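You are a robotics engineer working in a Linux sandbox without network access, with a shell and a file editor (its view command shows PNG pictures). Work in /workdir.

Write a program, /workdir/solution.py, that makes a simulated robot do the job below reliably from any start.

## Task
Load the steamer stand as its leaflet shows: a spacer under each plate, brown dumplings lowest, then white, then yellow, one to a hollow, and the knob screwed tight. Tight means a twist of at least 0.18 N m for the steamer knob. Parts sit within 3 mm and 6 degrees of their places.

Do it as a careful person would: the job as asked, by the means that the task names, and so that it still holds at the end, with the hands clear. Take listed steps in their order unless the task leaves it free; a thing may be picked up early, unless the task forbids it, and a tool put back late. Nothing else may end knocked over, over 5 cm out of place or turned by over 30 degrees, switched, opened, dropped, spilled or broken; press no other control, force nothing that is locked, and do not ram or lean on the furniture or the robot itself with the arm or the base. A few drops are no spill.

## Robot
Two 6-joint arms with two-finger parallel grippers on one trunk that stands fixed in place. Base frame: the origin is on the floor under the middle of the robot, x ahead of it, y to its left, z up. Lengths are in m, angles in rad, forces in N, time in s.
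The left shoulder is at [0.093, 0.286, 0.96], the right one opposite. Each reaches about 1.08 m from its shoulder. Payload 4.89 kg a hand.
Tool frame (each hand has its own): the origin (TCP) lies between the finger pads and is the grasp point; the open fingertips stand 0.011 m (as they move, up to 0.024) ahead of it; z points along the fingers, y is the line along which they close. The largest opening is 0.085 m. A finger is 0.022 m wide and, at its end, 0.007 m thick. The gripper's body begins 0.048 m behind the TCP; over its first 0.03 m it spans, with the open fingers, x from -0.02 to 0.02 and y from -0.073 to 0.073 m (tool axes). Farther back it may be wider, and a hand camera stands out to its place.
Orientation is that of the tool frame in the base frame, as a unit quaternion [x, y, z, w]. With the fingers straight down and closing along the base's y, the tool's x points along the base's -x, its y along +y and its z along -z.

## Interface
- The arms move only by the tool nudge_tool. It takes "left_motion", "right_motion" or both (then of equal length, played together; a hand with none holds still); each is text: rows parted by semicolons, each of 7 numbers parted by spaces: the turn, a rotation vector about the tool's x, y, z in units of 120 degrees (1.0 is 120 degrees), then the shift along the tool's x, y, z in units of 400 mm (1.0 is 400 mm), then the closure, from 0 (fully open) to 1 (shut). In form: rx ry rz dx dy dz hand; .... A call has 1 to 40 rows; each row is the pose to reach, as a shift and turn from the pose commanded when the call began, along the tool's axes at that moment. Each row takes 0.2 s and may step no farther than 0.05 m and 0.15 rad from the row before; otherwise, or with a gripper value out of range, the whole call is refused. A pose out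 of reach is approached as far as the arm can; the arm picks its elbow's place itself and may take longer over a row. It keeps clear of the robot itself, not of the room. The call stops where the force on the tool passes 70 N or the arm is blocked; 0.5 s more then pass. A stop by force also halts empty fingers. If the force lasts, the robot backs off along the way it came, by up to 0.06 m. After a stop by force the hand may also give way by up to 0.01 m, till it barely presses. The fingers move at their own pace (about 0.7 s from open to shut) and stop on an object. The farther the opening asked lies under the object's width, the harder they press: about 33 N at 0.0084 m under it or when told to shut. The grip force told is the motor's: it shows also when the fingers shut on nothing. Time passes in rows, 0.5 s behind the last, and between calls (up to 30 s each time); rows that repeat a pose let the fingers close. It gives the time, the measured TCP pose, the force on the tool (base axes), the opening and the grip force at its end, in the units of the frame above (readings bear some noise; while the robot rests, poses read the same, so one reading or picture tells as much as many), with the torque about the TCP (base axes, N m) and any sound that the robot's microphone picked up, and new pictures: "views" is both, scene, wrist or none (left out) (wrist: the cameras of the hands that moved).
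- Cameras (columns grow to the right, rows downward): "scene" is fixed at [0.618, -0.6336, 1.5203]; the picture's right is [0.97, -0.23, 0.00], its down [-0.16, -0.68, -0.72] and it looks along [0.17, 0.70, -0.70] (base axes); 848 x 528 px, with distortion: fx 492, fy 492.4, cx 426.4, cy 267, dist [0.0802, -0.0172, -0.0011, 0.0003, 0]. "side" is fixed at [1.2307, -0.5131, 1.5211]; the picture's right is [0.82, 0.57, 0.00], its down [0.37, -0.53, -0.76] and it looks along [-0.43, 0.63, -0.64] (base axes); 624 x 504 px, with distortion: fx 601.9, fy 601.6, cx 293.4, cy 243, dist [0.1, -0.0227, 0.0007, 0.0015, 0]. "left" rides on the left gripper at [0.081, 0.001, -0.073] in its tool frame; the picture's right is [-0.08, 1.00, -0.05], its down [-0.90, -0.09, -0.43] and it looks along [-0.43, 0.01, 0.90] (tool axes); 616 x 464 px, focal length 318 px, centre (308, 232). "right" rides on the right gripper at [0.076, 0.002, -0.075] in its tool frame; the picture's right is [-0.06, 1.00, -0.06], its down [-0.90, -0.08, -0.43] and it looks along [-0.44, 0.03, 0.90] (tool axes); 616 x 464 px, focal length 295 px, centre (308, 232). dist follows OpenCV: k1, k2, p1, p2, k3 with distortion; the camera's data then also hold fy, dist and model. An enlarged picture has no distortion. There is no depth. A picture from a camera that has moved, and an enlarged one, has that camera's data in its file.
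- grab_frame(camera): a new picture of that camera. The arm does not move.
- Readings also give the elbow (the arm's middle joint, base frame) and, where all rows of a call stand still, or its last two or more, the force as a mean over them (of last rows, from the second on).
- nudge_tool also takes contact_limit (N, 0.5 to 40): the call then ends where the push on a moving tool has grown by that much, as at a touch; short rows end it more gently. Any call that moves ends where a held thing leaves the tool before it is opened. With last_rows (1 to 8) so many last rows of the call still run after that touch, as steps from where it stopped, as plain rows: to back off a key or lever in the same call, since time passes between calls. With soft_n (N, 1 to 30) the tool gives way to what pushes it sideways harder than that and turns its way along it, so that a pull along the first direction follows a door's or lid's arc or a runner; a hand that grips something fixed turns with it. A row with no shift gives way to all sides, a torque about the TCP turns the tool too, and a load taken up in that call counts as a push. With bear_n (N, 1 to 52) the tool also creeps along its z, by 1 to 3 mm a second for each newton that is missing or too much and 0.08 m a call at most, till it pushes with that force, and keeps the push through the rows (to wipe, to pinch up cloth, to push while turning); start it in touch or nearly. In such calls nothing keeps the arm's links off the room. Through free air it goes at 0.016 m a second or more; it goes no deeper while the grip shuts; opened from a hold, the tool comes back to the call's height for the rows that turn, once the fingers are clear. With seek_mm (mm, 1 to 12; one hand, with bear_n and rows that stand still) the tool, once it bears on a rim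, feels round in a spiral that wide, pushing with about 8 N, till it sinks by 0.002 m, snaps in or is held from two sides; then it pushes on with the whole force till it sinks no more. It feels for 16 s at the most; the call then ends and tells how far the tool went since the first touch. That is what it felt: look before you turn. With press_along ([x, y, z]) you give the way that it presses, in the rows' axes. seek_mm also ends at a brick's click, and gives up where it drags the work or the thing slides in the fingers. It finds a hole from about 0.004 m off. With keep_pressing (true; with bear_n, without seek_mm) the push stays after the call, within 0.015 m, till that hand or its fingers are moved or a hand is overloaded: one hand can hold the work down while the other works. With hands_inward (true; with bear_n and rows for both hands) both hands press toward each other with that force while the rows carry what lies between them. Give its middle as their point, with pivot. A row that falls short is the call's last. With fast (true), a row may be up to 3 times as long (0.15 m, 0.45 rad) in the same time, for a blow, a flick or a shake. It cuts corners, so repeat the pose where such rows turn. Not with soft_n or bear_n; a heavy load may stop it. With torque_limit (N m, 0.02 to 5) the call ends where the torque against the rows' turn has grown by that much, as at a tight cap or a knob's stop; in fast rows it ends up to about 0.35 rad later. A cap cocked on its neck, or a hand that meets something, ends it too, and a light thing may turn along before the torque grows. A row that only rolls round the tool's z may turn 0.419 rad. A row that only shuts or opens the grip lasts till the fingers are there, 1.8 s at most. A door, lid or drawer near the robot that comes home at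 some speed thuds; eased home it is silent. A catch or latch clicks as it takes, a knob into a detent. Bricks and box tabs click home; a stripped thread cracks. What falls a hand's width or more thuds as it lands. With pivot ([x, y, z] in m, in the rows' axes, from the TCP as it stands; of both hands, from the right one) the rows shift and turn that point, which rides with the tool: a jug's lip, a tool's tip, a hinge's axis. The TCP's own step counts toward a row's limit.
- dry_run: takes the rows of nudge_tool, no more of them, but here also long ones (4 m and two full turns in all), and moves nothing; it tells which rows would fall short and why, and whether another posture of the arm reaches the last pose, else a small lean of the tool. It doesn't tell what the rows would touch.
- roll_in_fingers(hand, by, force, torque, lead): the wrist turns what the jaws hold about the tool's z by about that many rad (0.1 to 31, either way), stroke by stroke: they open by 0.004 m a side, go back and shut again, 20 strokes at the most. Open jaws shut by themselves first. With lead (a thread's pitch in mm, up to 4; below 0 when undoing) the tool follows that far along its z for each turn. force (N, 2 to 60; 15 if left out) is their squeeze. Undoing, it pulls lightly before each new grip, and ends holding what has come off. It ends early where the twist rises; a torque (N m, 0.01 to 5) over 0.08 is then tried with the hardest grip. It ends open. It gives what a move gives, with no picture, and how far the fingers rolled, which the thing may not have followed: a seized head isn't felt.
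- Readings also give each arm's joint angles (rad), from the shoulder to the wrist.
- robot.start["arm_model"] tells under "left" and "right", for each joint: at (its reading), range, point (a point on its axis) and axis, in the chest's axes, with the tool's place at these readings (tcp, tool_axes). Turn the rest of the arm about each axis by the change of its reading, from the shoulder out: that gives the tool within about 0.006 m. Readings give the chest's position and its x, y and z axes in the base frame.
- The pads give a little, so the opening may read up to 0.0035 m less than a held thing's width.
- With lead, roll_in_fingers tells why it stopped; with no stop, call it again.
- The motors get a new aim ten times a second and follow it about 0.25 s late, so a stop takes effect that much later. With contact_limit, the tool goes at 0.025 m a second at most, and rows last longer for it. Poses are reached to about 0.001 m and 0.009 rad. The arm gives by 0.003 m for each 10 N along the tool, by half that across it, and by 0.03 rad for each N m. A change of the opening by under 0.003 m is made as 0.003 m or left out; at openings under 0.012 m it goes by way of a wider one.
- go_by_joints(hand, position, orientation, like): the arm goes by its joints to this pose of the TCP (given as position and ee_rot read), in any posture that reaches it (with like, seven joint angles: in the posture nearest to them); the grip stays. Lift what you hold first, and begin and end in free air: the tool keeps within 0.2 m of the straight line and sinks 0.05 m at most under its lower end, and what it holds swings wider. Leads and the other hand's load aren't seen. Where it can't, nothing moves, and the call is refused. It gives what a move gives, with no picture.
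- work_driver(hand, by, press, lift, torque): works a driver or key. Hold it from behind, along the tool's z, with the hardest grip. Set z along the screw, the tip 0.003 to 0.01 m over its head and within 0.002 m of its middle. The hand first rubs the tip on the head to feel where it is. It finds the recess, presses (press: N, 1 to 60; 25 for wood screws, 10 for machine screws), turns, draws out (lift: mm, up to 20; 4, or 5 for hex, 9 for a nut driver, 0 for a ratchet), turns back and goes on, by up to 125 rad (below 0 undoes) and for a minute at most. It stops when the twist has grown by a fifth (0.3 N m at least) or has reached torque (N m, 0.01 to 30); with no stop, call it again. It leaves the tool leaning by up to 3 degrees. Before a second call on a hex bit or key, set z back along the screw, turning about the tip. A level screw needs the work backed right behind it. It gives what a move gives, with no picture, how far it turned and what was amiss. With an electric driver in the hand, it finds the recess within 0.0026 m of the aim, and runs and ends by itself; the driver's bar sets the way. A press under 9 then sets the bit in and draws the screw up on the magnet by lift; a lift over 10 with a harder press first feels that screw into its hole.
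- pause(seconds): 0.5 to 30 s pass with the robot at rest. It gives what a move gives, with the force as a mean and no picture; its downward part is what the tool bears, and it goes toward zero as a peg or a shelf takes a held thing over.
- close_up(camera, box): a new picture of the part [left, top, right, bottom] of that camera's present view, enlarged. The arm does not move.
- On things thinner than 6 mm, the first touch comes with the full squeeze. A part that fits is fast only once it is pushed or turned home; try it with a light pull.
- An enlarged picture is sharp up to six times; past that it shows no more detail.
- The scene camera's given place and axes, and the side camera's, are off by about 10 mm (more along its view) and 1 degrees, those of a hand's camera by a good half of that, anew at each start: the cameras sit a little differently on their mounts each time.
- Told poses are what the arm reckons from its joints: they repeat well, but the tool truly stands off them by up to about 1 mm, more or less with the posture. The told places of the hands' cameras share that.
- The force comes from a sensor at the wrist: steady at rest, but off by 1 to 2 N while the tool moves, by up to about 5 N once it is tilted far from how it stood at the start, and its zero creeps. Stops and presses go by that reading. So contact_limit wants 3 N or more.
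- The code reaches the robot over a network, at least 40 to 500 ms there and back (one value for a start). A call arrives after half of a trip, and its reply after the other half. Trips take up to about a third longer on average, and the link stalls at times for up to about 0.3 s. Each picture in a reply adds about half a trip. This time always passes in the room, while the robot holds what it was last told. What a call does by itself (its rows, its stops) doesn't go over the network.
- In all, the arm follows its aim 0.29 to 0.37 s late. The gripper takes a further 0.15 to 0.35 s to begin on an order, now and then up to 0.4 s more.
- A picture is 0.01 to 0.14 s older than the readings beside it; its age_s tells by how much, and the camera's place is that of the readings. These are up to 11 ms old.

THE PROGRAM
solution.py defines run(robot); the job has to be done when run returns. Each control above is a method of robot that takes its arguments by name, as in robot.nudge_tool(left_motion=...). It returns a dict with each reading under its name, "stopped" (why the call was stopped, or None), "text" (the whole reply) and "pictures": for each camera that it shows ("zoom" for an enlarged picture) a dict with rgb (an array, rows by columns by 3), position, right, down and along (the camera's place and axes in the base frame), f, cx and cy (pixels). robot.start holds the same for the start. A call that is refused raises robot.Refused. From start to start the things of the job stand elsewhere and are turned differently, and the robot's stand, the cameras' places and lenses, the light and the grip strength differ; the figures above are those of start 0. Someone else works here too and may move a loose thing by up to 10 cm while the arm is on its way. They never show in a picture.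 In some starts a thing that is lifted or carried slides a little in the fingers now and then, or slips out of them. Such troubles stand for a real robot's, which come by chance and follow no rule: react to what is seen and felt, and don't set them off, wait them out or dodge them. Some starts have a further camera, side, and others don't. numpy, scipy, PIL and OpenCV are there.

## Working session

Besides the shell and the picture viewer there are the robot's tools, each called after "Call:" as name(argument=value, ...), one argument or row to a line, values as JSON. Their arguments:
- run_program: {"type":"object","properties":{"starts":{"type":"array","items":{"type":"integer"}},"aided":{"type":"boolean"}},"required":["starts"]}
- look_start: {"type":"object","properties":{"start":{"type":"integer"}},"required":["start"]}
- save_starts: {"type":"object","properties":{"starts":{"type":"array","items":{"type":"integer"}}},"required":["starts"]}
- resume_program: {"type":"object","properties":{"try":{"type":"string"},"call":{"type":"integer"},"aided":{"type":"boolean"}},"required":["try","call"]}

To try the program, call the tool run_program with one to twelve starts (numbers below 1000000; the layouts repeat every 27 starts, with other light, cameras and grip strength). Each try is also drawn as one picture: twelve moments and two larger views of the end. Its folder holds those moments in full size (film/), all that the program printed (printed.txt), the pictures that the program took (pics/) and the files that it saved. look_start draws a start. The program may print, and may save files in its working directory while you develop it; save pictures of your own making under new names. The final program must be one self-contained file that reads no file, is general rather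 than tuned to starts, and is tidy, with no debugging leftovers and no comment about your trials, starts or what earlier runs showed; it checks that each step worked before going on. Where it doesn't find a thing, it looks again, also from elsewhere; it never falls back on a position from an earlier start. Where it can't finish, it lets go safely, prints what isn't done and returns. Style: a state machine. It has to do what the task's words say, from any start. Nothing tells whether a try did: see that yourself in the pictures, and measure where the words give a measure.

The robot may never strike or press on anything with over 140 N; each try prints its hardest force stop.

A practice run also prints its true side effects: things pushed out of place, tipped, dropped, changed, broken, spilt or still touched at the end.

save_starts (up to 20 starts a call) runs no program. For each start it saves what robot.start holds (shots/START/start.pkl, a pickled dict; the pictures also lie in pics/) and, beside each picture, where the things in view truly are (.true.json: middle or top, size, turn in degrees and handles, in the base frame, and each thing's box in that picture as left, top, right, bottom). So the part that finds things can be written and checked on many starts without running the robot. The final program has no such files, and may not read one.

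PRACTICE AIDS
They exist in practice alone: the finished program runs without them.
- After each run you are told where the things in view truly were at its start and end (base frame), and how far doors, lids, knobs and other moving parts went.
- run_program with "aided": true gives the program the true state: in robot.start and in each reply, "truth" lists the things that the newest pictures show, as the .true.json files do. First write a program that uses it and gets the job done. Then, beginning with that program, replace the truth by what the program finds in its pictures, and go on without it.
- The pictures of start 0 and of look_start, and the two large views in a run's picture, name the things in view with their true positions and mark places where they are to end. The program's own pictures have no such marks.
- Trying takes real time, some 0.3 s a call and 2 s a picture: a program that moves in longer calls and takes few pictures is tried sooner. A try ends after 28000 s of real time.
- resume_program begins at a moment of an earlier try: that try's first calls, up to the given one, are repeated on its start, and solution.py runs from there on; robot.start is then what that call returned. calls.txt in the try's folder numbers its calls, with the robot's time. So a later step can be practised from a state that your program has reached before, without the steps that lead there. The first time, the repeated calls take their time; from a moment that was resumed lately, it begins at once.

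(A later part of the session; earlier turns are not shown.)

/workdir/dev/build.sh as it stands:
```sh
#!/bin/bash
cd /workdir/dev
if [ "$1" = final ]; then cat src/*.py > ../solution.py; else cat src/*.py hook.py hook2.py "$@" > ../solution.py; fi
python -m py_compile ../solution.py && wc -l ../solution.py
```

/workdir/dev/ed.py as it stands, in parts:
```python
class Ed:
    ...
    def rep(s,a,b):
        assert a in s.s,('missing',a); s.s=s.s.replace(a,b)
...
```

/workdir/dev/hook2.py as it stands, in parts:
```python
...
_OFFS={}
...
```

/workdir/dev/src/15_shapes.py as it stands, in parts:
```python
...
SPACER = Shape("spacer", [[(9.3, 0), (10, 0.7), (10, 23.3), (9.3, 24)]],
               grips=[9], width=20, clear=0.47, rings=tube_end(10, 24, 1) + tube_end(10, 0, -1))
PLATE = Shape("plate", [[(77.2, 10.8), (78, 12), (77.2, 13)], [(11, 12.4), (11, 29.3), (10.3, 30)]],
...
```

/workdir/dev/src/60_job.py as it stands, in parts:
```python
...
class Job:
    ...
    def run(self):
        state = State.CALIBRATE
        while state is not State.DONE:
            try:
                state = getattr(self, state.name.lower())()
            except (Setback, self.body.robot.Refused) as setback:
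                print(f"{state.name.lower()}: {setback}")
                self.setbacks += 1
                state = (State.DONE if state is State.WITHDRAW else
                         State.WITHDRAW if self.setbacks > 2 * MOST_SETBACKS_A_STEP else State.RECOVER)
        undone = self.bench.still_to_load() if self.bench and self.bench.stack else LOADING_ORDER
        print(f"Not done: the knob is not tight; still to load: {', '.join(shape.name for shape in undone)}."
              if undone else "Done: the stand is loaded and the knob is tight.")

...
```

```bash
cd /workdir/dev && cat src/50_plan.py; cat sm.py lg.py
```

```text
# ---------------------------------------------------------------- planning

HOVER = 0.06
ELBOW_ROOM = 0.07
FINGER_PLAY = 5 * MM
HOLLOW_DEPTH = 9.4 * MM
ANY_LEAN = np.array([0, 15, -15, 28, -28, 36, -37, 45, -45, -52, -58]) * DEG


@dataclasses.dataclass
class Errand:
    """One arm takes a thing to one of the seats, which are on the stand if it loads, else on the table."""
    arm: Arm
    thing: Thing
    pick: Pose
    seats: list
    loads: bool


def loading_leans(shape):
    """The leans of the hand against the thing's axis at which it can be loaded, best first."""
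    if shape.soft:
        return np.array([0, 8, -8, 16, -16, 24, -24, 32]) * DEG
    return np.array([0] if shape is KNOB else [38, 35, 43]) * DEG


def grips(thing, leans):
    """Poses of the tool on the thing, each with a name for its kind and a cost.

    The leans count from the thing's axis, or from the vertical if it lies.
    """
    bite = 9 * MM

    def pinching(point, axes):
        return Pose(point - axes[:, 2] * (fingertip(thing.width) - bite), axes)

    if thing.lies:
        for skew in np.arange(0, 360, 22.5 if thing.shape.soft else 180) * DEG:
            yaw = bearing(thing.pose.axis) + skew
            across = heading(yaw + 90 * DEG)
            centre = thing.waist + across * (thing.span(across).mean() - thing.waist @ across)
            for lean, rise in itertools.product(leans, np.array([0, 3, 6]) * MM):
                yield (pinching(centre + rise * UP, attitude(yaw, lean)), (thing, lean, skew, rise),
                       2 * rise / MM + 40 * abs(np.sin(skew)))
        return
    for lean, (rank, height) in itertools.product(leans, enumerate(thing.shape.grips * thing.scale)):
        corner = 0.011 * abs(np.sin(lean))
        tips = max(height, corner + 2.5 * MM) if thing.shape.soft else height + corner
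        grip = pinching(UP * (tips + bite * np.cos(lean)), attitude(0, lean))
        for pose in thing.spins(2 * np.pi, (15 if thing.shape.soft else 10) * DEG):
            yield pose @ grip, (lean, height), (15 if thing.shape.soft else 6) * abs(lean - leans[0]) + 8 * rank


class Planner:
    """Chooses grips, places and routes at which the arms keep clear of everything known."""

    def __init__(self, body, bench):
        self.body, self.bench = body, bench

    def clearances(self, balls, things):
        """How far the balls keep from the ground and from each thing near them, as they come from above."""
        points, radii, bench = balls[:, :3], balls[:, 3], self.bench
        ground = bench.table + np.minimum(bench.relief[bench.grid.index(points)], 0.32)
        gaps = [np.min(points[:, 2] - radii - ground)]
        middles = np.reshape([thing.middle for thing in things], (-1, 3))
        for thing, middle, distances in zip(things, middles, cdist(middles[:, :2], points[:, :2])):
            near = np.maximum(distances, points[:, 2] - middle[2]) - radii < thing.extent + 0.02
            if near.any():
                passing = np.maximum(points[near], (-np.inf, -np.inf, thing.waist[2]))
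                gaps.append(np.min(thing.distance(passing) - radii[near]))
        return np.array(gaps)

    def strain(self, arm, pose, thing, things, rise=HOVER):
        """The cost of having the hand at this pose, opened round the thing; infinite where it cannot be."""
        if pose.axis[2] > -0.5 or not (arm.reaches(pose) and arm.reaches(pose.shifted(rise * UP))):
            return np.inf
        gap = thing.width + 2 * FINGER_PLAY
        ahead = pose.shifted(pose.axis * (fingertip(thing.width) - fingertip(gap)))
        gaps = self.clearances(arm.balls(ahead, gap), things) / MM
        if gaps.min() < 0.5:
            return np.inf
        yaw = bearing(-pose.axes[:, 0])
        return np.sum(np.maximum(8 - gaps, 0) ** 2) / 6 + 1.2 * abs(wrap(yaw - arm.azimuth(pose)))

    def picks(self, arm, thing, leans, things):
        """The grips that the arm can take: (cost, pose, kind of grip)."""
        if norm(level(thing.middle - arm.base)) < 1.12:
            for pose, kind, cost in grips(thing, leans):
                cost += self.strain(arm, pose, thing, things)
                if cost < np.inf:
                    yield cost, pose, kind

    def set_down(self, errand, hold, target):
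        """The tool's pose that has the held thing at the target pose, and the pose it comes down from."""
        thing, pose = errand.thing.at_pose(target), target @ hold.inverse()
        floor = thing.lowest + (errand.loads and thing.shape.soft) * HOLLOW_DEPTH * thing.scale
        tips = pose.map(np.array([(side * 0.011, 0, fingertip(thing.width)) for side in (1, -1)]))
        pose = pose.shifted(UP * max(floor + 1.5 * MM - tips[:, 2].min(), 0.4 * MM))
        over_rod = errand.loads and not thing.shape.soft
        return pose, pose.shifted(UP * (self.bench.stand.top[2] + 8 * MM - target.at[2] if over_rod else 0.04))

    def placing(self, errand, hold):
        """The best pose for the held thing on one of its seats, with its cost.

        A plate goes in line with the one below, and a thing that is set aside goes upright, as far as the hand can.
        """
        thing, crown = errand.thing, self.bench.crown
        things, best = self.bench.things(without=[thing]), (np.inf, None)
        if errand.loads:
            level_axes = crown.pose.righted().axes
            choices = ([(level_axes, 90, 0), (level_axes, 10, 20)] if thing.shape is crown.shape
                       else [(level_axes, 15, 0)])
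        else:
            choices = [(turn(-np.sign(hold.axis[0]) * tilt * DEG * hold.axes[1]), 15, tilt)
                       for tilt in (0, 12, 25, 40, 60, 75, 88, 105) if thing.shape.radius < 0.03 or not tilt]
            choices += [((errand.pick @ hold).axes, 15, 120)]
        for axes, step, extra in choices:
            resting = Pose(-UP * thing.at_pose(Pose(np.zeros(3), axes)).lowest, axes)
            for seat, spin in itertools.product(errand.seats, np.arange(0, 360, step) * DEG):
                target = Pose(seat, turn(spin * UP)) @ resting
                pose, above = self.set_down(errand, hold, target)
                cost = extra + self.strain(errand.arm, pose, thing, things, above.at[2] + 0.02 - pose.at[2])
                if cost < best[0]:
                    best = cost, target
            if best[1]:
                break
        return best

    def errand(self, candidates, seats, loads):
        """The cheapest way to take one of the things to one of the seats, or None."""
        options = []
        for arm, thing in itertools.product(self.body.arms, candidates):
            leans = loading_leans(thing.shape) if loads else ANY_LEAN
            stretch = 12 * norm(level(thing.middle - arm.base))
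            options += [(cost + stretch, kind, Errand(arm, thing, pose, seats, loads))
                        for cost, pose, kind in self.picks(arm, thing, leans, self.bench.things(without=[thing]))]
        least, best, placings = np.inf, None, {}
        for cost, kind, errand in sorted(options, key=lambda option: option[0]):
            if cost >= least:
                break
            key = errand.arm, errand.pick if errand.thing.shape is PLATE and loads else kind
            if key not in placings:
                placings[key] = self.placing(errand, errand.pick.inverse() @ errand.thing.pose)[0]
            if cost + placings[key] < least:
                least, best = cost + placings[key], errand
        return best

    def free_spots(self, radius, things):
        """Places on the bare table with that much room about them."""
        bench = self.bench
        spots = np.array([(x, y, bench.table) for x in np.arange(0.5, 1, 0.015) for y in np.arange(-0.6, 0.5, 0.015)])
        free = bench.room[bench.grid.index(spots)] > radius
        for thing in things:
            free &= norm(level(spots - thing.middle)) > radius + thing.radius + 0.06 * (thing.shape is STAND)
        return spots[free]

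    def can_pick(self, arm, thing, things):
        return any(True for _ in self.picks(arm, thing, loading_leans(thing.shape), things))

    def loaded_stand(self, spot):
        """The stand and its highest plate, as they will be at that spot."""
        scale = self.bench.scale
        top_seat = spot + UP * scale * (COLLAR_HEIGHT + 3 * SPACER.height + 2 * PLATE.height)
        return [Thing(STAND, Pose(spot), scale), Thing(PLATE, Pose(top_seat), scale)]

    def stand_errand(self):
        """Moves the stand, or clears its place, if the arms can load it elsewhere with less handling; else None."""
        bench, stand, arms = self.bench, self.bench.stand, self.body.arms
        room = PLATE.radius * bench.scale + 0.012

        def awkwardness(arm, thing):
            plumb = thing.shape not in (SPACER, PLATE)
            if norm(level(thing.middle - arm.base)) > (0.99 if plumb else 1.05):
                return np.ones(len(spots))
            return np.interp(norm(level(spots - arm.base)), (0.84, 0.89) if plumb else (0.88, 1.06), (0, 1))

        def in_the_way(thing):
            return elsewhere & (norm(level(spots - thing.middle)) < room + thing.radius)

        def hemmed_in(thing, k):
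            things = bench.things(without=[stand, thing]) + self.loaded_stand(spots[k])
            return not in_the_way(thing)[k] and not any(self.can_pick(arm, thing, things) for arm in arms)

        spots = np.vstack([stand.pose.at, self.free_spots(room, [t for t in bench.loose if t.shape is PLATE])])
        elsewhere = np.arange(len(spots)) > 0
        reach = np.min([norm(level(spots - arm.base)) for arm in arms], 0)
        costs = 50 * (reach > 0.865) + 2 * norm(spots - spots[0]) + 0.6 * elsewhere
        for thing in bench.loose:
            costs += np.maximum(np.min([awkwardness(arm, thing) for arm in arms], 0), in_the_way(thing))
        options = [(costs[k] + sum((4 if thing.shape.soft else 1) * hemmed_in(thing, k) for thing in bench.loose), k)
                   for k in spread_out(spots, costs, 0.04, 10)]
        for _, k in sorted(options):
            hindrances = [thing for thing in bench.loose if in_the_way(thing)[k] or (not k and hemmed_in(thing, k))]
            if hindrances or not k:
                errand = next(filter(None, (self.aside_errand(thing, spots[k]) for thing in hindrances)), None)
            else:
                errand = self.errand([stand], [spots[k]], loads=False)
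            if errand or not k:
                return errand
        return None

    def aside_errand(self, thing, stand_spot, shunned=()):
        """Sets the thing down, away from the shunned ones, where it can be taken for a stand at that spot.

        Returns None if that cannot be done.
        """
        arms, things = self.body.arms, self.bench.things(without=[thing]) + self.loaded_stand(stand_spot)
        loader = min(arms, key=lambda arm: norm(stand_spot - arm.base))
        spots = self.free_spots(thing.radius + 0.025, things)
        for other in shunned:
            spots = spots[norm(level(spots - other.middle)) > thing.radius + ELBOW_ROOM + 0.01]
        costs = norm(spots - thing.middle) + sum(
            (8 if arm is loader else 2) * np.maximum(norm(level(spots - arm.base)) - 0.86, 0) for arm in arms)
        for k in spread_out(spots, costs, 0.05, 12):
            if self.can_pick(loader, thing.at_pose(Pose(spots[k])), things):
                errand = self.errand([thing], [spots[k]], loads=False)
                if errand:
                    return errand
        return None

    def next_errand(self):
        """Loads the next thing, or else stands it up, brings it into reach or takes a neighbour out of its way."""
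        bench, shape = self.bench, self.bench.still_to_load()[0]
        strays = [thing for thing in bench.loose if bench.is_on_stand(thing)]
        candidates = strays[:1] or [thing for thing in bench.loose if thing.shape is shape]
        if not candidates:
            raise Setback(f"no loose {shape.name} is seen")
        ready = [thing for thing in candidates if thing.shape is shape and not thing.lies]
        by_way_of_table = len(strays) > (0 if shape is WHITE else 1)
        errand = None if by_way_of_table else self.errand(ready, bench.seats(), loads=True)
        for thing in candidates:
            errand = errand or self.aside_errand(thing, bench.stand.pose.at)
        gaps = {thing: min(norm(level(thing.middle - wanted.middle)) for wanted in candidates) - thing.radius
                for thing in bench.loose if thing not in candidates}
        for thing in sorted(gaps, key=gaps.get):
            if gaps[thing] < ELBOW_ROOM:
                errand = errand or self.aside_errand(thing, bench.stand.pose.at, candidates)
        if not errand:
            raise Setback(f"no arm can take a {candidates[0].shape.name}")
        return errand

    def viewpoints(self, arm, thing):
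        """Poses of the hand from which its camera sees the thing closely and at a slant, from several sides."""
        poses = []
        for yaw in bearing(thing.middle - arm.base) + np.array([-130, -65, 0, 65, 130]) * DEG:
            for height in np.arange(0.08, 0.3, 0.025):
                lean = np.arctan2(0.075, height) - 24 * DEG
                pose = arm.within_reach(Pose(thing.middle + height * UP - 0.075 * heading(yaw), attitude(yaw, lean)))
                if self.clearances(arm.balls(pose, FULL_GAP), self.bench.things()).min() > 0.018:
                    poses.append(pose)
                    break
        return poses

    def route(self, arm, goal, load=None, without=()):
        """Waypoints to the goal at the least height that is clear; load is the held thing in the tool's frame."""
        start, things = arm.pose(), self.bench.things(without)
        cargo = load.hull() if load else np.zeros((0, 3))

        def clear(pose):
            balls = np.r_[arm.balls(pose, max(arm.gap(), arm.opening)), np.c_[pose.map(cargo), np.zeros(len(cargo))]]
            return self.clearances(balls, things).min() > 15 * MM

        for height in max(start.at[2], goal.at[2]) + np.arange(0, 0.32, 0.016):
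            ends = start.at_height(height), goal.at_height(height)
            if height > self.bench.table + 0.33 or all(map(clear, arm.path(ends, 0.02, ends[0]))):
                break
        return [ends[0], ends[0], ends[1], ends[1], goal]


def spread_out(spots, costs, apart, count):
    """The indices of the cheapest spots that lie at least so far apart."""
    chosen = []
    for k in np.argsort(costs):
        if len(chosen) < count and all(norm(spots[k] - spots[other]) > apart for other in chosen):
            chosen.append(k)
    return chosen
# one-paragraph summary of each run's log
import sys,glob,re
for d in [x for a in sys.argv[1:] for x in sorted(glob.glob('/workdir/runs/'+a))]:
    out=[]; st=''
    for l in open(d+'/log.txt'):
        m=re.match(r'([A-Z_]+)  #(\d+) t=(.*)',l)
        if m:
            st,n,t=m.groups()
            if st in('SURVEY','EXAMINE','PUT_BACK','SCREW','TIGHTEN','WITHDRAW'): out.append(st[:3]+('#'+n if st!='EXAMINE' else ''))
        m=re.match(r'   (left|right) (\w+).*att \[(.*?)\] (load|aside)',l)
        if m: out.append(m[1][0].upper()+m[2][:2]+('>' if m[4]=='aside' else ''))
        if '!!' in l: out.append('!!#%s '%n+l.strip()[12:-2])
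        if 'INJECTED' in l: out.append('DROP')
        if 'went since' in l: out.append('seek')
        if 'torque grew' in l: out.append('tq')
        if 'Error' in l: out.append(l.strip())
    print(d.split('/')[-1],'t='+t,' '.join(out))
import sys,glob,re
d=glob.glob('/workdir/runs/'+sys.argv[1])[0]; a,b=int(sys.argv[2]),int(sys.argv[3]); pat=sys.argv[4] if len(sys.argv)>4 else ''; n=0
for l in open(d+'/log.txt'):
    m=re.match(r'([A-Z_]+)  #(\d+)',l)
    if m: n=int(m[2])
    if a<=n<=b and (m or re.search(pat,l)): print(re.sub(' +',' ',l.rstrip())[:190])
```

```bash
cd /workdir/dev && cat ed.py && python - <<'E'
from ed import Ed
with Ed('src/15_shapes.py') as e: e.rep('grips=[9], width=20, clear=0.47','grips=[9], width=20, clear=0.5')
with Ed('src/60_job.py') as e:
    e.rep('except (Setback, self.body.robot.Refused) as setback:','except Exception as setback:')
E
cat > x5.py <<'E'

_run0=run
def run(robot):
    _OFFS.update({6:(0.004,0.002,0),12:(-0.003,0.003,0),15:(0.001,0.0045,0),18:(0.0045,-0.001,0)})
    _run0(robot)
E
./build.sh
```

```text
class Ed:
    def __init__(s,f): s.f='/workdir/dev/'+f; s.s=open(s.f).read()
    def __enter__(s): return s
    def __exit__(s,t,*a):
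        if t is None: open(s.f,'w').write(s.s)
    def rep(s,a,b):
        assert a in s.s,('missing',a); s.s=s.s.replace(a,b)
    def span(s,a,b,new):
        i=s.s.index(a); j=s.s.index(b,i+1) if b else len(s.s); s.s=s.s[:i]+new+s.s[j:]
2078 ../solution.py
```

Call:
run_program(
  starts=[42,43,44],
  aided=true,
)

```text
start 42: the program ran to its end; ended at 1118 s after 617 calls; force stops 0; side effects: none; picture: runs/035_start42/film.png
truly, at the start (base frame, m): steamer stand middle [0.934, 0.034, 0.842], turned 107.0 degrees; spacer tube middle [0.644, -0.183, 0.76], turned -10.0 degrees; steamer plate middle [0.741, 0.174, 0.763], turned -31.0 degrees; jaggery dumpling middle [0.779, -0.21, 0.763], turned -62.0 degrees; jaggery dumpling middle [0.871, -0.368, 0.763], turned 148.0 degrees; jaggery dumpling middle [0.852, -0.187, 0.763], turned 93.0 degrees; jaggery dumpling middle [0.805, -0.307, 0.763], turned 9.0 degrees; spacer tube middle [0.887, -0.081, 0.76], turned 153.0 degrees; steamer plate middle [0.718, 0.354, 0.763], turned -43.0 degrees; rice dumpling middle [0.921, -0.141, 0.768], turned -36.0 degrees; rice dumpling middle [0.856, -0.25, 0.768], turned -28.0 degrees; rice dumpling middle [0.785, -0.26, 0.768], turned -24.0 degrees; rice dumpling middle [0.803, -0.353, 0.768], turned -105.0 degrees; spacer tube middle [1.092, -0.262, 0.76], turned -27.0 degrees; steamer plate middle [0.879, 0.274, 0.763], turned -28.0 degrees; saffron dumpling middle [0.864, -0.308, 0.77], turned -19.0 degrees
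truly, at the end (base frame, m): steamer stand middle [0.77, -0.001, 0.842], turned 108.0 degrees; spacer tube middle [0.77, -0.001, 0.772], turned 4.0 degrees; steamer plate middle [0.77, -0.001, 0.851], turned -74.0 degrees; jaggery dumpling middle [0.758, 0.04, 0.797], turned -45.0 degrees; jaggery dumpling middle [0.782, -0.042, 0.797], turned -75.0 degrees; jaggery dumpling middle [0.728, -0.012, 0.797], turned 155.0 degrees; jaggery dumpling middle [0.812, 0.011, 0.797], turned -93.0 degrees; spacer tube middle [0.77, -0.001, 0.825], turned 136.0 degrees; steamer plate middle [0.77, -0.001, 0.798], turned -73.0 degrees; rice dumpling middle [0.73, -0.013, 0.855], turned -33.0 degrees; rice dumpling middle [0.783, -0.041, 0.855], turned -56.0 degrees; rice dumpling middle [0.758, 0.041, 0.855], turned 36.0 degrees; rice dumpling middle [0.811, 0.011, 0.855], turned -102.0 degrees; spacer tube middle [0.77, -0.001, 0.878], turned -6.0 degrees; steamer plate middle [0.77, -0.001, 0.905], turned -73.0 degrees; saffron dumpling middle [0.81, 0.012, 0.911], turned -2.0 degrees
plan: no loose knob is seen
Done: the stand is loaded and the knob is tight.

start 43: the program ran to its end; ended at 1221 s after 596 calls; force stops 0; side effects: none; picture: runs/035_start43/film.png
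truly, at the start (base frame, m): steamer stand middle [0.858, 0.03, 0.836], turned -2.0 degrees; spacer tube middle [0.71, -0.252, 0.758], turned -43.0 degrees; steamer plate middle [0.733, 0.207, 0.761], turned -27.0 degrees; jaggery dumpling middle [0.813, -0.288, 0.761], turned -92.0 degrees; jaggery dumpling middle [0.821, -0.174, 0.761], turned -100.0 degrees; jaggery dumpling middle [0.789, -0.238, 0.761], turned -172.0 degrees; jaggery dumpling middle [0.899, -0.128, 0.761], turned 140.0 degrees; spacer tube middle [1.043, -0.103, 0.758], turned 59.0 degrees; steamer plate middle [0.701, 0.399, 0.761], turned -71.0 degrees; rice dumpling middle [0.831, -0.12, 0.765], turned -24.0 degrees; rice dumpling middle [0.873, -0.18, 0.765], turned 41.0 degrees; rice dumpling middle [0.919, -0.252, 0.765], turned -9.0 degrees; rice dumpling middle [0.917, -0.18, 0.765], turned 131.0 degrees; spacer tube middle [0.815, -0.359, 0.758], turned -19.0 degrees; steamer plate middle [0.893, 0.285, 0.761], turned -80.0 degrees; saffron dumpling middle [0.873, -0.308, 0.768], turned 15.0 degrees
truly, at the end (base frame, m): steamer stand middle [0.756, 0.032, 0.836], turned -131.0 degrees; steamer plate middle [0.756, 0.031, 0.845], turned -145.0 degrees; jaggery dumpling middle [0.781, -0.002, 0.793], turned 92.0 degrees; jaggery dumpling middle [0.788, 0.056, 0.793], turned 130.0 degrees; jaggery dumpling middle [0.721, 0.007, 0.793], turned 90.0 degrees; jaggery dumpling middle [0.731, 0.064, 0.793], turned 72.0 degrees; spacer tube middle [0.756, 0.031, 0.87], turned -54.0 degrees; steamer plate middle [0.756, 0.031, 0.794], turned 126.0 degrees; rice dumpling middle [0.789, 0.054, 0.848], turned -155.0 degrees; rice dumpling middle [0.722, 0.007, 0.848], turned -73.0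 degrees; rice dumpling middle [0.732, 0.064, 0.848], turned -64.0 degrees; rice dumpling middle [0.779, -0.003, 0.848], turned 47.0 degrees; spacer tube middle [0.755, 0.031, 0.82], turned -103.0 degrees; steamer plate middle [0.756, 0.031, 0.896], turned 125.0 degrees; saffron dumpling middle [0.788, 0.053, 0.901], turned -82.0 degrees; saffron dumpling middle [0.723, 0.007, 0.901], turned 49.0 degrees
Done: the stand is loaded and the knob is tight.

start 44: the program ran to its end; ended at 1141 s after 641 calls; force stops 0; side effects: none; picture: runs/035_start44/film.png
truly, at the start (base frame, m): steamer stand middle [0.853, 0.047, 0.852], turned -168.0 degrees; spacer tube middle [0.674, -0.265, 0.763], turned -105.0 degrees; steamer plate middle [0.719, 0.25, 0.766], turned -54.0 degrees; jaggery dumpling middle [0.805, -0.122, 0.765], turned -112.0 degrees; jaggery dumpling middle [0.774, -0.313, 0.766], turned -29.0 degrees; jaggery dumpling middle [0.841, -0.254, 0.765], turned 51.0 degrees; jaggery dumpling middle [0.908, -0.276, 0.765], turned 177.0 degrees; spacer tube middle [0.98, -0.061, 0.763], turned -9.0 degrees; steamer plate middle [0.715, 0.444, 0.766], turned -44.0 degrees; rice dumpling middle [0.853, -0.109, 0.77], turned 57.0 degrees; rice dumpling middle [0.881, -0.317, 0.77], turned 149.0 degrees; rice dumpling middle [0.775, -0.246, 0.77], turned 0.0 degrees; rice dumpling middle [0.9, -0.17, 0.77], turned 91.0 degrees; spacer tube middle [0.672, -0.176, 0.763], turned -17.0 degrees; steamer plate middle [0.908, 0.339, 0.766], turned -27.0 degrees; saffron dumpling middle [0.781, -0.188, 0.773], turned -70.0 degrees
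truly, at the end (base frame, m): steamer stand middle [0.756, 0.045, 0.852], turned 140.0 degrees; spacer tube middle [0.756, 0.045, 0.775], turned -138.0 degrees; steamer plate middle [0.756, 0.045, 0.863], turned -130.0 degrees; jaggery dumpling middle [0.792, 0.016, 0.804], turned -136.0 degrees; jaggery dumpling middle [0.785, 0.083, 0.804], turned -22.0 degrees; jaggery dumpling middle [0.719, 0.075, 0.804], turned 56.0 degrees; jaggery dumpling middle [0.726, 0.01, 0.804], turned 169.0 degrees; spacer tube middle [0.756, 0.046, 0.892], turned -52.0 degrees; steamer plate middle [0.756, 0.045, 0.805], turned -130.0 degrees; rice dumpling middle [0.727, 0.009, 0.867], turned 47.0 degrees; rice dumpling middle [0.786, 0.082, 0.867], turned 155.0 degrees; rice dumpling middle [0.721, 0.075, 0.867], turned -25.0 degrees; rice dumpling middle [0.792, 0.015, 0.867], turned 37.0 degrees; steamer plate middle [0.756, 0.045, 0.921], turned -130.0 degrees; saffron dumpling middle [0.721, 0.075, 0.928], turned -80.0 degrees; saffron dumpling middle [0.727, 0.011, 0.928], turned 18.0 degrees
grasp: the spacer is not between the fingers
Done: the stand is loaded and the knob is tight.
```

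```bash
cd /workdir/dev && python sm.py '035*'; grep -n -B12 -A3 '!!' /workdir/runs/035_start44/log.txt | cut -c1-200 | head -40
```

```text
035_start42 t=1111.7 Lst> Rsp seek Lpl Rbr Rbr Rbr Rbr Rsp seek Lpl Rwh Rwh Rwh Rwh Rsp Lpl Rye Rye Rye Rye !!#535 no loose knob is seen SUR#537 EXA Rkn SCR#597 TIG#602 tq tq Rkn WIT#616
035_start43 t=1209.7 Lst> Rsp Lpl Rbr Rbr Rbr Rbr Rsp seek Lpl Rwh Rwh Rwh Rwh Rsp Lpl Rye Rye Rye EXA Rye Rye Rye Rkn SCR#570 TIG#575 Rkn WIT#595
035_start44 t=1132.8 Lst> Lkn> Rsp !!#76 the spacer is not between the fingers SUR#80 EXA Rsp Lpl Rbr Rbr Rbr Rbr Rsp Lpl Rwh Rwh Rwh Rwh Rsp seek Lpl Rye Rye Rye Rye Rkn SCR#619 TIG#624 Rkn WIT#640
58-LOWER  #69 t=124.9
59-   gap 34.4 squeeze 26.8 force [0.5, -0.2, 1.3] att [-25.4  28.1   0.2]
60-   placed off by [ 0.25 -0.24  0.17] aim [ 0.05 -0.05  0.35]
61-RELEASE  #70 t=127.3
62-INSPECT  #72 t=130.4
63-PLAN  #72 t=130.4
64-   right spacer [ 0.674 -0.265  0.763] att [-0. 38.  0.] load cpu 5.5
65-APPROACH  #72 t=130.4
66-  fit38 spacer q=0.88 at [ 0.6744 -0.2644  0.7629] moved [0.  0.3 0. ] tilt 0.0 truth: d=[ 0.4  0.6 -0.1] tilt=0
67-GRASP  #76 t=148.3
68-  fit39 spacer q=0.61 at [ 0.6744 -0.2644  0.7629] moved [0. 0. 0.] tilt 0.0 
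69-  fit40 spacer q=0.32 at [ 0.6746 -0.2636  0.7629] moved [0.2 0.9 0. ] tilt 0.0 
70:  !! Setback('the spacer is not between the fingers')
71-RECOVER  #78 t=151.7
72-SURVEY  #80 t=158.1
73-  fit41 stand q=0.70 at [0.7548 0.0451 0.8526] moved [-0.4 -0.1  0. ] tilt 0.0 truth: d=[-0.2  0.1  0.6] tilt=0
```

```bash
cd /workdir/dev && python lg.py '035_start43' 565 600 '#|fit' | cut -c1-220; echo; python lg.py '035_start42' 0 30 'knob' | head -30;  python lg.py '035_start42' 535 590 'knob' | head -40
```

```text
THREAD #569 t=997.4
 #570 nudge_tool t=1003.7: stopped in row 12 (right hand): the force on the tool changed by as much as was asked
SCREW #570 t=1003.7
 #571 roll_in_fingers t=1070.1: fingers rolled: 18.326 | strokes: 7
 #572 roll_in_fingers t=1139.1: fingers rolled: 15.708 | strokes: 6
 #573 roll_in_fingers t=1164.7: fingers rolled: 1.815 | strokes: 3 | stopped: the twist at the wrist rose to the torque asked for
 fit252 knob q=0.75 at [0.7552 0.0314 0.9265] moved [-0.6 -0.8 -4.6] tilt 0.0
TIGHTEN #575 t=1164.7
RELEASE #587 t=1206.7
INSPECT #589 t=1209.7
 fit253 stand+19 q=0.36 at [0.7565 0.0309 0.8359] moved [ 0.6 -1.3 0. ] tilt 0.0 truth: d=[ 0.5 -1.1 -0.1] tilt=0
 fit254 stand+18 q=0.49 at [0.7562 0.0308 0.8359] moved [ 0.4 -1.4 0. ] tilt 0.0 truth: d=[ 0.2 -1.2 -0.1] tilt=0
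 fit255 stand+18 q=0.21 at [ 0.8148 -0.0888 0.8359] moved [ 58.9 -121. 0. ] tilt 0.0
 fit256 stand+18 q=0.08 at [0.4182 0.3499 0.8359] moved [-337.6 317.7 0. ] tilt 0.0
 fit257 knob q=0.73 at [0.7564 0.0311 0.926 ] moved [ 0.1 0.3 -5.2] tilt 0.0
PLAN #595 t=1209.7
WITHDRAW #595 t=1209.7

CALIBRATE #0 t=0.0
 fit22 knob q=0.65 at [ 0.6902 -0.297 0.7658] moved [0.2 0.5 0. ] tilt 0.0
 fit23 knob q=0.21 at [ 1.0187 -0.6449 0.7658] moved [-17.8 -5.4 0. ] tilt 0.0
 fit24 knob q=0.23 at [1.2786 0.2309 0.7658] moved [-9.9 0.4 0. ] tilt 0.0
 fit25 knob q=0.27 at [ 1.0789 -0.1082 0.7658] moved [ -4.1 -14.7 0. ] tilt 0.0
 fit26 knob q=0.18 at [ 1.1743 -0.6696 0.7658] moved [-7.7 7.4 0. ] tilt 0.0
 fit27 knob q=0.17 at [ 1.142 -0.6401 0.7658] moved [ 6.5 -8.1 0. ] tilt 0.0
 fit28 knob q=0.21 at [1.2816 0.1842 0.7658] moved [ 0.6 -4.3 0. ] tilt 0.0
 fit29 knob q=0.66 at [ 0.6901 -0.297 0.7661] moved [0.1 0.5 0.3] tilt 0.3
 fit30 knob q=0.66 at [ 0.69 -0.297 0.7662] moved [-0. -0. 0.] tilt 0.3
 fit31 knob q=0.34 at [ 0.692 -0.296 0.7839] moved [ 2. 1.1 -2.9] tilt 167.9
 fit32 knob q=0.22 at [ 1.0367 -0.6422 0.7661] moved [-4.3 0.3 0.2] tilt 107.8
 fit33 knob q=0.22 at [ 1.0374 -0.6423 0.7661] moved [ 0.7 -0. 0. ] tilt 106.7
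 fit34 knob q=0.23 at [ 1.0535 -0.6527 0.7592] moved [-1.3 -2.9 -0.5] tilt 86.2
 fit35 knob q=0.33 at [0.8906 0.313 0.769 ] moved [ 2.6 -0. 3.2] tilt 11.6
 fit36 knob q=0.33 at [0.8937 0.3125 0.7679] moved [ 3.2 -0.5 -1.1] tilt 16.2
 fit37 knob q=0.28 at [0.8862 0.309 0.7847] moved [-3.8 0.1 -4.4] tilt 166.8
 fit38 knob q=0.23 at [ 1.1463 -0.6489 0.7572] moved [ 1.8 -9.4 -8.6] tilt 40.4
 fit39 knob q=0.20 at [ 1.1442 -0.6486 0.7589] moved [-2.1 0.3 1.8] tilt 33.2
 fit40 knob q=0.09 at [ 1.1448 -0.665 0.772 ] moved [-2.2 -2.8 -0.9] tilt 132.1
 fit41 knob q=0.42 at [0.8323 0.2947 0.7573] moved [ 1.3 -1.8 -8.5] tilt 10.8
 fit42 knob q=0.39 at [0.8324 0.2945 0.7564] moved [ 0. -0.3 -0.9] tilt 10.7
 fit43 knob q=0.34 at [0.8267 0.2948 0.7744] moved [-1.8 0.7 -3.2] tilt 154.7
 fit44 knob q=0.19 at [ 0.9552 -0.0185 0.7749] moved [-4.8 -4.5 1.1] tilt 70.6
 fit45 knob q=0.22 at [ 0.9577 -0.0193 0.7719] moved [ 2.5 -0.8 -3. ] tilt 64.3
 fit46 knob q=0.19 at [ 0.9428 -0.0319 0.785 ] moved [0.4 1.2 3.2] tilt 113.8
 fit47 knob q=0.23 at [ 0.9499 -0.0247 0.7797] moved [27.4 5.8 5.9] tilt 60.8
 fit48 knob q=0.23 at [ 0.9492 -0.0246 0.7803] moved [-0.7 0.1 0.6] tilt 62.0
 fit49 knob q=0.20 at [ 0.9393 -0.0363 0.7908] moved [1.9 1.3 1. ] tilt 127.2
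 fit50 knob q=0.20 at [0.9528 0.0864 0.7681] moved [ 1.8 1.4 -5.7] tilt 25.6
PLAN #535 t=779.7
 !! Setback('no loose knob is seen')
RECOVER #535 t=779.7
SURVEY #537 t=786.0
 fit285 knob q=0.30 at [ 0.777 -0.0008 0.938 ] moved [ 6.2 -0.4 -3.1] tilt 0.0
 fit286 knob q=0.68 at [ 0.69 -0.297 0.7658] moved [-1.5 -1. 0. ] tilt 0.0
 fit287 knob q=0.21 at [ 1.0283 -0.644 0.7658] moved [-6.7 -4.5 0. ] tilt 0.0
 fit288 knob q=0.27 at [ 1.0775 -0.0948 0.7658] moved [-5.5 -1.3 0. ] tilt 0.0
 fit289 knob q=0.23 at [1.2779 0.2327 0.7658] moved [-4.6 2.2 0. ] tilt 0.0
 fit290 knob q=0.16 at [ 1.1768 -0.6725 0.7658] moved [-3.7 3. 0. ] tilt 0.0
 fit291 knob q=0.14 at [ 1.1799 -0.661 0.7658] moved [ 2.4 -3.5 0. ] tilt 0.0
 fit292 knob q=0.18 at [ 1.0533 -0.6559 0.7658] moved [-8.7 1.6 0. ] tilt 0.0
 fit293 knob q=0.67 at [ 0.6901 -0.2969 0.7659] moved [-10.4 -5.4 0.1] tilt 0.5
 fit294 knob q=0.67 at [ 0.6902 -0.2969 0.7658] moved [ 0. -0. -0.1] tilt 0.4
 fit295 knob q=0.35 at [ 0.6908 -0.2951 0.7854] moved [ 0.8 1.9 -1.2] tilt 167.5
 fit296 knob q=0.26 at [ 1.0374 -0.6346 0.7733] moved [-5.1 9.4 7.5] tilt 90.7
 fit297 knob q=0.25 at [ 1.0372 -0.6345 0.7734] moved [-0.1 0.1 0.1] tilt 90.3
 fit298 knob q=0.27 at [ 1.0297 -0.6498 0.7731] moved [2.6 2.7 0. ] tilt 94.0
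 fit299 knob q=0.26 at [ 1.2693 -0.1375 0.7872] moved [-5.7 13. 21.4] tilt 124.0
 fit300 knob q=0.25 at [ 1.2703 -0.1368 0.7876] moved [1. 0.7 0.4] tilt 122.2
 fit301 knob q=0.26 at [ 1.2845 -0.1482 0.7769] moved [3. 1.2 1.2] tilt 61.4
 fit302 knob q=0.26 at [ 1.077 -0.6713 0.785 ] moved [ 4.5 -7.8 19.2] tilt 74.2
 fit303 knob q=0.26 at [ 1.0768 -0.671 0.785 ] moved [-0.2 0.3 0.1] tilt 72.2
 fit304 knob q=0.23 at [ 1.0574 -0.6646 0.793 ] moved [-0.6 0.8 2.4] tilt 112.5
 fit305 knob q=0.26 at [ 1.1409 -0.647 0.7589] moved [-2.1 -7.5 -6.9] tilt 58.0
 fit306 knob q=0.26 at [ 1.1413 -0.6474 0.7585] moved [ 0.4 -0.5 -0.4] tilt 59.2
 fit307 knob q=0.18 at [ 1.1445 -0.6639 0.7747] moved [1.7 0.4 4.9] tilt 96.5
 fit308 knob q=0.26 at [ 0.8113 -0.0383 0.9065] moved [-7.7 -4.8 -9.1] tilt 67.1
 fit309 knob q=0.29 at [ 0.8117 -0.0376 0.9062] moved [ 0.4 0.7 -0.3] tilt 66.2
 fit310 knob q=0.24 at [ 0.8259 -0.0458 0.9144] moved [-3.3 -1.2 -0.2] tilt 98.8
 fit311 knob q=0.28 at [0.724 0.0014 0.9213] moved [ 14.5 -17.6 5.6] tilt 42.7
 fit312 knob q=0.28 at [0.7243 0.002 0.921 ] moved [ 0.3 0.6 -0.3] tilt 39.1
 fit313 knob q=0.29 at [0.7183 0.0107 0.9334] moved [ 1.9 -2.4 -3. ] tilt 140.2
 fit314 knob q=0.42 at [ 0.729 -0.0057 0.9056] moved [-13.5 39.8 -10. ] tilt 57.2
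 fit315 knob q=0.53 at [ 0.7296 -0.0041 0.901 ] moved [ 0.6 1.6 -4.6] tilt 52.4
 fit316 knob q=0.39 at [ 0.7274 -0.0186 0.9148] moved [ 0.3 4.3 -1.9] tilt 136.9
 fit317 knob q=0.31 at [ 0.7239 -0.0094 0.9144] moved [-0.6 40.6 -1.3] tilt 71.1
 fit318 knob q=0.32 at [ 0.724 -0.009 0.9135] moved [ 0.1 0.5 -0.8] tilt 69.3
 fit319 knob q=0.27 at [ 0.7277 -0.0251 0.9204] moved [ 1.1 3.7 -0.6] tilt 119.4
 fit320 knob q=0.40 at [0.8102 0.0079 0.9043] moved [ 13.7 -38.1 -11.3] tilt 65.5
```

```bash
cd /workdir/dev && cat src/30_fit.py; cat show.py t11.py; python lg.py '035_start42' 560 590 'scrut|!!' 
```

```text
# ---------------------------------------------------------------- fitting shapes to pictures

POINTING_ERROR, FAR = 0.002, 0.4


def visible(points, picture, things, padding=0.0):
    """Which points the picture shows, unhidden by the things and by the fingers with that padding on their pads."""
    seen = picture.shows(points, 4)
    for arm, told, gap in picture.hands:
        to_tool = arm.calibrated(told).inverse()
        eye = to_tool.map(picture.pose.at)
        boxes = np.concatenate([finger_boxes(opening) for opening in {gap, max(gap - 2 * padding, 0)}])
        cuts = (boxes - eye)[..., None] / (to_tool.map(points) - eye + 1e-12).T
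        enter, leave = cuts.min(1).max(1), cuts.max(1).min(1)
        seen &= ~np.any((enter < leave) & (enter < 0.99) & (leave > 0), 0)
    for thing in things:
        if seen.any():
            seen[seen] = ~thing.hides(points[seen], picture.pose.at)
    return seen


def edge_field(logs):
    """Edges as complex numbers of length up to one, at twice the angle of their normals."""
    smooth = cv2.GaussianBlur(logs, (0, 0), 0.8)
    x, y = (cv2.Sobel(smooth, -1, 1 - k, k, scale=1 / 8) for k in (0, 1))
    xx, yy, xy = (cv2.transform(product, np.ones((1, 3))) for product in (x * x, y * y, x * y))
    return (xx - yy + 2j * xy) * (1 / (xx + yy + 0.05 ** 2))


@functools.lru_cache(24)
def shrunk_edges(picture, shrink):
    small = cv2.resize(picture.rgb, None, fx=shrink, fy=shrink, interpolation=cv2.INTER_AREA)
    return np.pad(edge_field(log_colours(small)), 1)


def freedoms(slide=0.0, rise=0.0, tip=0.0, spin=0.0, grow=0.0, axes=np.eye(3)):
    """How far a fit may move things along and about the axes, as rows of shift, turn and growth."""
    rows = np.diag(np.r_[np.ones(2) * slide, rise, np.ones(2) * tip, spin, grow])
    rows[:, :3], rows[:, 3:6] = rows[:, :3] @ axes.T, rows[:, 3:6] @ axes.T
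    return rows[norm(rows) > 0]


class Fit:
    """Moves things, as one body, till their outlines lie on the edges in the pictures.

    rows: the freedoms; others: things that may hide them; starts: other poses of the first thing to begin from.
    Afterwards, thing is the first of them as fitted, and quality the share of the outlines that was found.
    A close-up from far off has two freedoms of its own, for the way that its camera points.
    """

    def __init__(self, things, pictures, rows, others=(), starts=None):
        far = [p for p in pictures if p.focal * POINTING_ERROR > 1 and norm(things[0].middle - p.pose.at) > FAR]
        rows = np.r_[np.zeros((2 * len(far), 7)), rows]
        self.pointing = {p: np.eye(len(rows), 2, -2 * k) * p.focal * POINTING_ERROR for k, p in enumerate(far)}
        self.pictures, self.rows, self.others = pictures, rows, list(others)
        self.random, self.quality = np.random.default_rng(0), 0.0
        size = max(thing.extent for thing in things)
        sweeps = norm(rows[:, :3]) + size * (norm(rows[:, 3:6]) + rows[:, 6])
        blur, outcomes = min(sweeps.max() / 4, size / 12, 2.5 * MM), []
        for start in starts or [things[0].pose]:
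            self.given = [thing.at_pose(start @ things[0].pose.inverse() @ thing.pose) for thing in things]
            self.values = np.zeros(len(rows))
            outcomes.append((self.search(blur, np.inf), self.given, self.values))
        _, self.given, self.values = max(outcomes, key=lambda outcome: outcome[0])
        density = max((picture.pixels_per_metre(things[0].middle) for picture in pictures), default=1)
        finest = max(things[0].shape.detail, 0.7 / density)
        while blur > 1.5 * finest:
            blur = max(blur / 2.2, finest)
            self.search(blur, 4.5 * blur)
        for reach in (3 * finest, 1.5 * finest):
            self.refine(reach)
        self.things = self.moved()
        self.thing = self.things[0]

    def likelihood(self):
        """The quality, lessened where the pictures do not show the thing's colour. Steel may mirror any."""
        thing, matches = self.thing, []
        if thing.shape.tone is STEEL:
            return self.quality
        for picture in self.pictures:
            points = thing.middle + 0.75 * (thing.outline(picture)[0] - thing.middle)
            columns, rows = np.round(picture.project(points[visible(points, picture, self.others)])).astype(int).T
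            if len(rows) > 8:
                logs = log_colours(cv2.blur(picture.rgb, (3, 3))[rows, columns]) - picture.cast
                matches.append(np.median(thing.shape.likeness(logs - picture.arm.table_colour)))
        return self.quality * min(np.median(matches or [0]) / 0.25, 1)

    def moved(self):
        change, pivot = self.values @ self.rows, self.given[0].middle
        return [Thing(thing.shape, thing.pose.turned(turn(change[3:6]), pivot).shifted(change[:3]),
                      thing.scale * (1 + change[6])) for thing in self.given]

    def outlines(self):
        """For each picture: the outline's pixels, its normals, and how the pixels follow the values."""
        things = self.moved()
        for picture in self.pictures:
            points, normals = map(np.concatenate, zip(*(thing.outline(picture) for thing in things)))
            seen = visible(points, picture, things + self.others, things[0].shape.soft * 7 * MM)
            if seen.sum() >= 12:
                points, pixels = points[seen], picture.project(points[seen])
                flow = (self.rows[:, None, :3] + cross(self.rows[:, None, 3:6], points - things[0].middle)
                        + self.rows[:, None, 6:] * (points - things[0].pose.at))
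                slopes = (picture.project(points + 1e-3 * flow) - pixels) / 1e-3
                if picture in self.pointing:
                    pixels += self.values @ self.pointing[picture]
                    slopes += self.pointing[picture][:, None]
                yield picture, picture.pixels_per_metre(points.mean(0)), pixels, normals[seen], slopes

    def search(self, blur, span):
        """A narrowing random search, which moves the outlines by about span at most, for their best
        agreement with the edges at that blur. Returns this agreement."""
        views, count = [], len(self.rows)
        stiffness = np.eye(count)
        for picture, density, pixels, normals, slopes in self.outlines():
            shrink = 0.8 ** np.clip(np.round(np.log(blur * density) / np.log(1.25)), 0, 15)
            some = slice(None, None, len(pixels) // 200 + 1)
            views.append((shrunk_edges(picture, shrink), (pixels[some] + 0.5) * shrink + 1,
                          (normals[some] @ (1, -1j)) ** 2, slopes[:, some] * shrink))
            across = np.sum(slopes * normals, 2) / (density * span)
            stiffness += across @ across.T / (len(pixels) * len(self.pictures))
        amounts, directions = np.linalg.eigh(stiffness)
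        basis = (directions / np.sqrt(amounts)).T
        trials = self.random.uniform(-1, 1, (min(50 * 2 ** count, 1200), count))
        trials[0] = 0
        for scatter in np.geomspace(0.25, 0.02, 3 + count):
            steps = trials @ basis
            scores = -0.5 * norm(self.values + steps) ** 2
            for field, pixels, normals, slopes in views:
                spots = (pixels + np.tensordot(steps, slopes, 1)).astype(int)
                rows, columns = (np.clip(spots[..., 1 - k], 0, field.shape[k] - 1) for k in (0, 1))
                scores += (field[rows, columns] @ normals).real
            best = trials[np.argsort(-scores)[:10]]
            trials = np.repeat(best, 16, 0)
            trials = np.where(self.random.random(trials.shape) < 0.3 / count,
                              self.random.uniform(-1, 1, trials.shape),
                              trials + self.random.normal(0, scatter, trials.shape))
            trials = np.concatenate([best, trials])
        self.values = self.values + best[0] @ basis
        return scores.max() / (20 + sum(len(pixels) for _, pixels, _, _ in views))

    def refine(self, reach):
        """Draws the outlines to the nearest edges, to a fraction of a pixel."""
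        parts = []
        for picture, density, pixels, normals, slopes in self.outlines():
            offsets, strengths = nearest_edges(picture, pixels, normals, max(reach * density, 1.5))
            noise = norm(np.array([0.5, 0.0004 * picture.focal, self.given[0].shape.detail * density]))
            parts.append((np.sum(slopes * normals, 2).T / noise, offsets / noise, strengths))
        if parts:
            slopes, offsets, strengths = map(np.concatenate, zip(*parts))
            step = np.zeros(len(self.values))
            for _ in range(6):
                weighted = slopes.T * 0.3 * strengths / (1 + (offsets - slopes @ step) ** 2 / 2)
                step = np.linalg.solve(weighted @ slopes + np.eye(len(step)), weighted @ offsets - self.values)
            self.values = self.values + step
            self.quality = np.mean(strengths / (1 + (offsets - slopes @ step) ** 4 / 16))


def nearest_edges(picture, pixels, normals, reach):
    """How far along each normal the likeliest edge lies, and how clear it is, from 0 to 1."""
    stride = max(reach / 6, 1)
    steps = np.arange(-np.ceil(reach / stride) - 2, np.ceil(reach / stride) + 3) * stride
    smooth = cv2.GaussianBlur(picture.rgb.astype(np.float32) + 12, (0, 0), min(0.5 + reach / 6, 1.5) * stride)
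    spots = (pixels[:, None] + steps[:, None] * normals[:, None]).astype(np.float32)
    slope = np.stack([cv2.remap(cv2.Sobel(smooth, -1, 1 - k, k, scale=stride / 8), spots, None, cv2.INTER_LINEAR)
                      for k in (0, 1)], -1) @ (1, 1j) * (normals @ (1, -1j))[:, None, None]
    slope /= np.maximum(cv2.remap(smooth, spots, None, cv2.INTER_LINEAR).mean(1, keepdims=True), 1)
    across, along = norm(slope.real), norm(slope.imag)
    before, peak, after = across[:, :-2], across[:, 1:-1], across[:, 2:]
    clear = (peak > np.maximum(before, after)) * peak ** 2 / (peak ** 2 + 4 * along[:, 1:-1] ** 2 + 0.02 ** 2)
    best = np.argmax(clear * peak ** 0.25 * np.exp(-0.5 * (steps[1:-1] / reach) ** 2), 1)
    chosen = np.arange(len(pixels)), best
    return (steps[best + 1] + stride * np.clip(peak_offset(before[chosen], peak[chosen], after[chosen]), -1, 1),
            clear[chosen])


def find_flat(ball, pictures, others, floor):
    """The white dumpling, turned so that its flat foot is where its outlines fall short of circles.

    Where they do not tell, its height over the floor does.
    """
    grazing, weights = [], []
    for picture in pictures:
        sight, density = unit(ball.waist - picture.pose.at), picture.pixels_per_metre(ball.waist)
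        spokes = heading(np.arange(0, 360, 4) * DEG) @ swing(UP, sight).T
        ring = ball.waist + 0.96 * ball.radius * spokes
        pixels = picture.project(ring)
        normals = unit(pixels - picture.project(ball.waist))
        offsets, strengths = nearest_edges(picture, pixels, normals, 2.5 * MM * density)
        weights.append(strengths ** 2 * visible(ring, picture, others))
        terms, dents = np.c_[normals, np.ones(len(ring))], np.zeros(len(ring))
        for _ in range(12):
            weighted = terms.T * weights[-1] / (1 + (dents / np.where(dents < 0, 0.1 * MM, 0.5 * MM)) ** 2)
            circle = terms @ np.linalg.solve(weighted @ terms + 0.1 * np.eye(3), weighted @ offsets)
            dents = (offsets - circle) / density
        limb = ball.waist + (ball.radius + dents[:, None]) * spokes
        grazing.append(limb + np.arange(-10, 11)[:, None, None] * MM * sight)

    def misfit(thing):
        misses = np.abs(thing.distance(np.concatenate(grazing, 1)).min(0)) / MM
        height = abs(thing.lowest - floor + thing.lies * 0.7 * MM) / MM
        return np.concatenate(weights) @ np.minimum(misses, 1) ** 2 + min(height, 2) ** 2 + 0.5 * thing.pose.tilt

    return min((ball.at_pose(ball.pointed(direction)) for direction in all_directions(800)), key=misfit)
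import sys; sys.path.insert(0,'/workdir/dev')
from common import *
fs=[f for p in sys.argv[1:] for f in sorted(glob.glob('/workdir/runs/'+p))]; ims=[]
for f in fs:
    im=cv2.imread(f); 
    if im.shape[:2]==(308,308): parts=[im]
    elif im.shape[:2]==(308,616): parts=[im[:,:308].copy(),im[:,308:].copy()]
    else: parts=[im]
    cv2.putText(parts[0],f.split('/')[3].split('start')[-1]+' '+os.path.basename(f)[:-4],(3,16),0,0.55,(0,255,255),1); ims+=parts
n=len(ims); c=min(n,6 if n<=24 else 8); sheet(ims,c,min(ims[0].shape[1],1850//c),'/workdir/pics/a.png')
# redo the i-th survey of a run offline:  run:i ...
from tape import *
import time
S=load_src(); ims=[]
for a in sys.argv[1:]:
    d,i=a.split(':'); R=Run(S,d); i=int(i); B=R.bench(i); N=int(sorted(glob.glob(R.d+'/bench*.pkl'))[i][-8:-4])
    ns=[n for n,name,kw,rep in R.T if name=='grab_frame' and n<=N]; ns=ns[:22] if i==0 else ns[-20:]
    O=S.Overview(R.pics(ns),B.table); t0=time.time(); f0=S.Bench.identify_fallen; L=[]
    def f(s,g,p):
        q,t=f0(s,g,p); L.append('%s %.2f %s t%.0f'%(t.shape.name[:2],q,np.round(t.middle,3),t.pose.tilt/S.DEG)); return q,t
    S.Bench.identify_fallen=f; B.survey(O); S.Bench.identify_fallen=f0
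    print(a,'%.0fs'%(time.time()-t0),'missing',{s.name:B.missing(s) for s in R.SH.values() if B.missing(s)},'; '.join(L))
    for t in B.doubtful: ims+=[overlay(S,p,[t],B.things([t]),crop=2.5,text=a) for p in O.nearest_pictures(t.top,B.stack)[:3]]
if ims: sheet(ims,6,300,'/workdir/pics/a.png')
PLAN #571 t=835.3
EXAMINE #571 t=835.3
 scrutinised knob q0.87 5 pics tilt 0
PLAN #581 t=876.3
APPROACH #581 t=876.3
GRASP #584 t=885.4
CARRY #590 t=892.5
```

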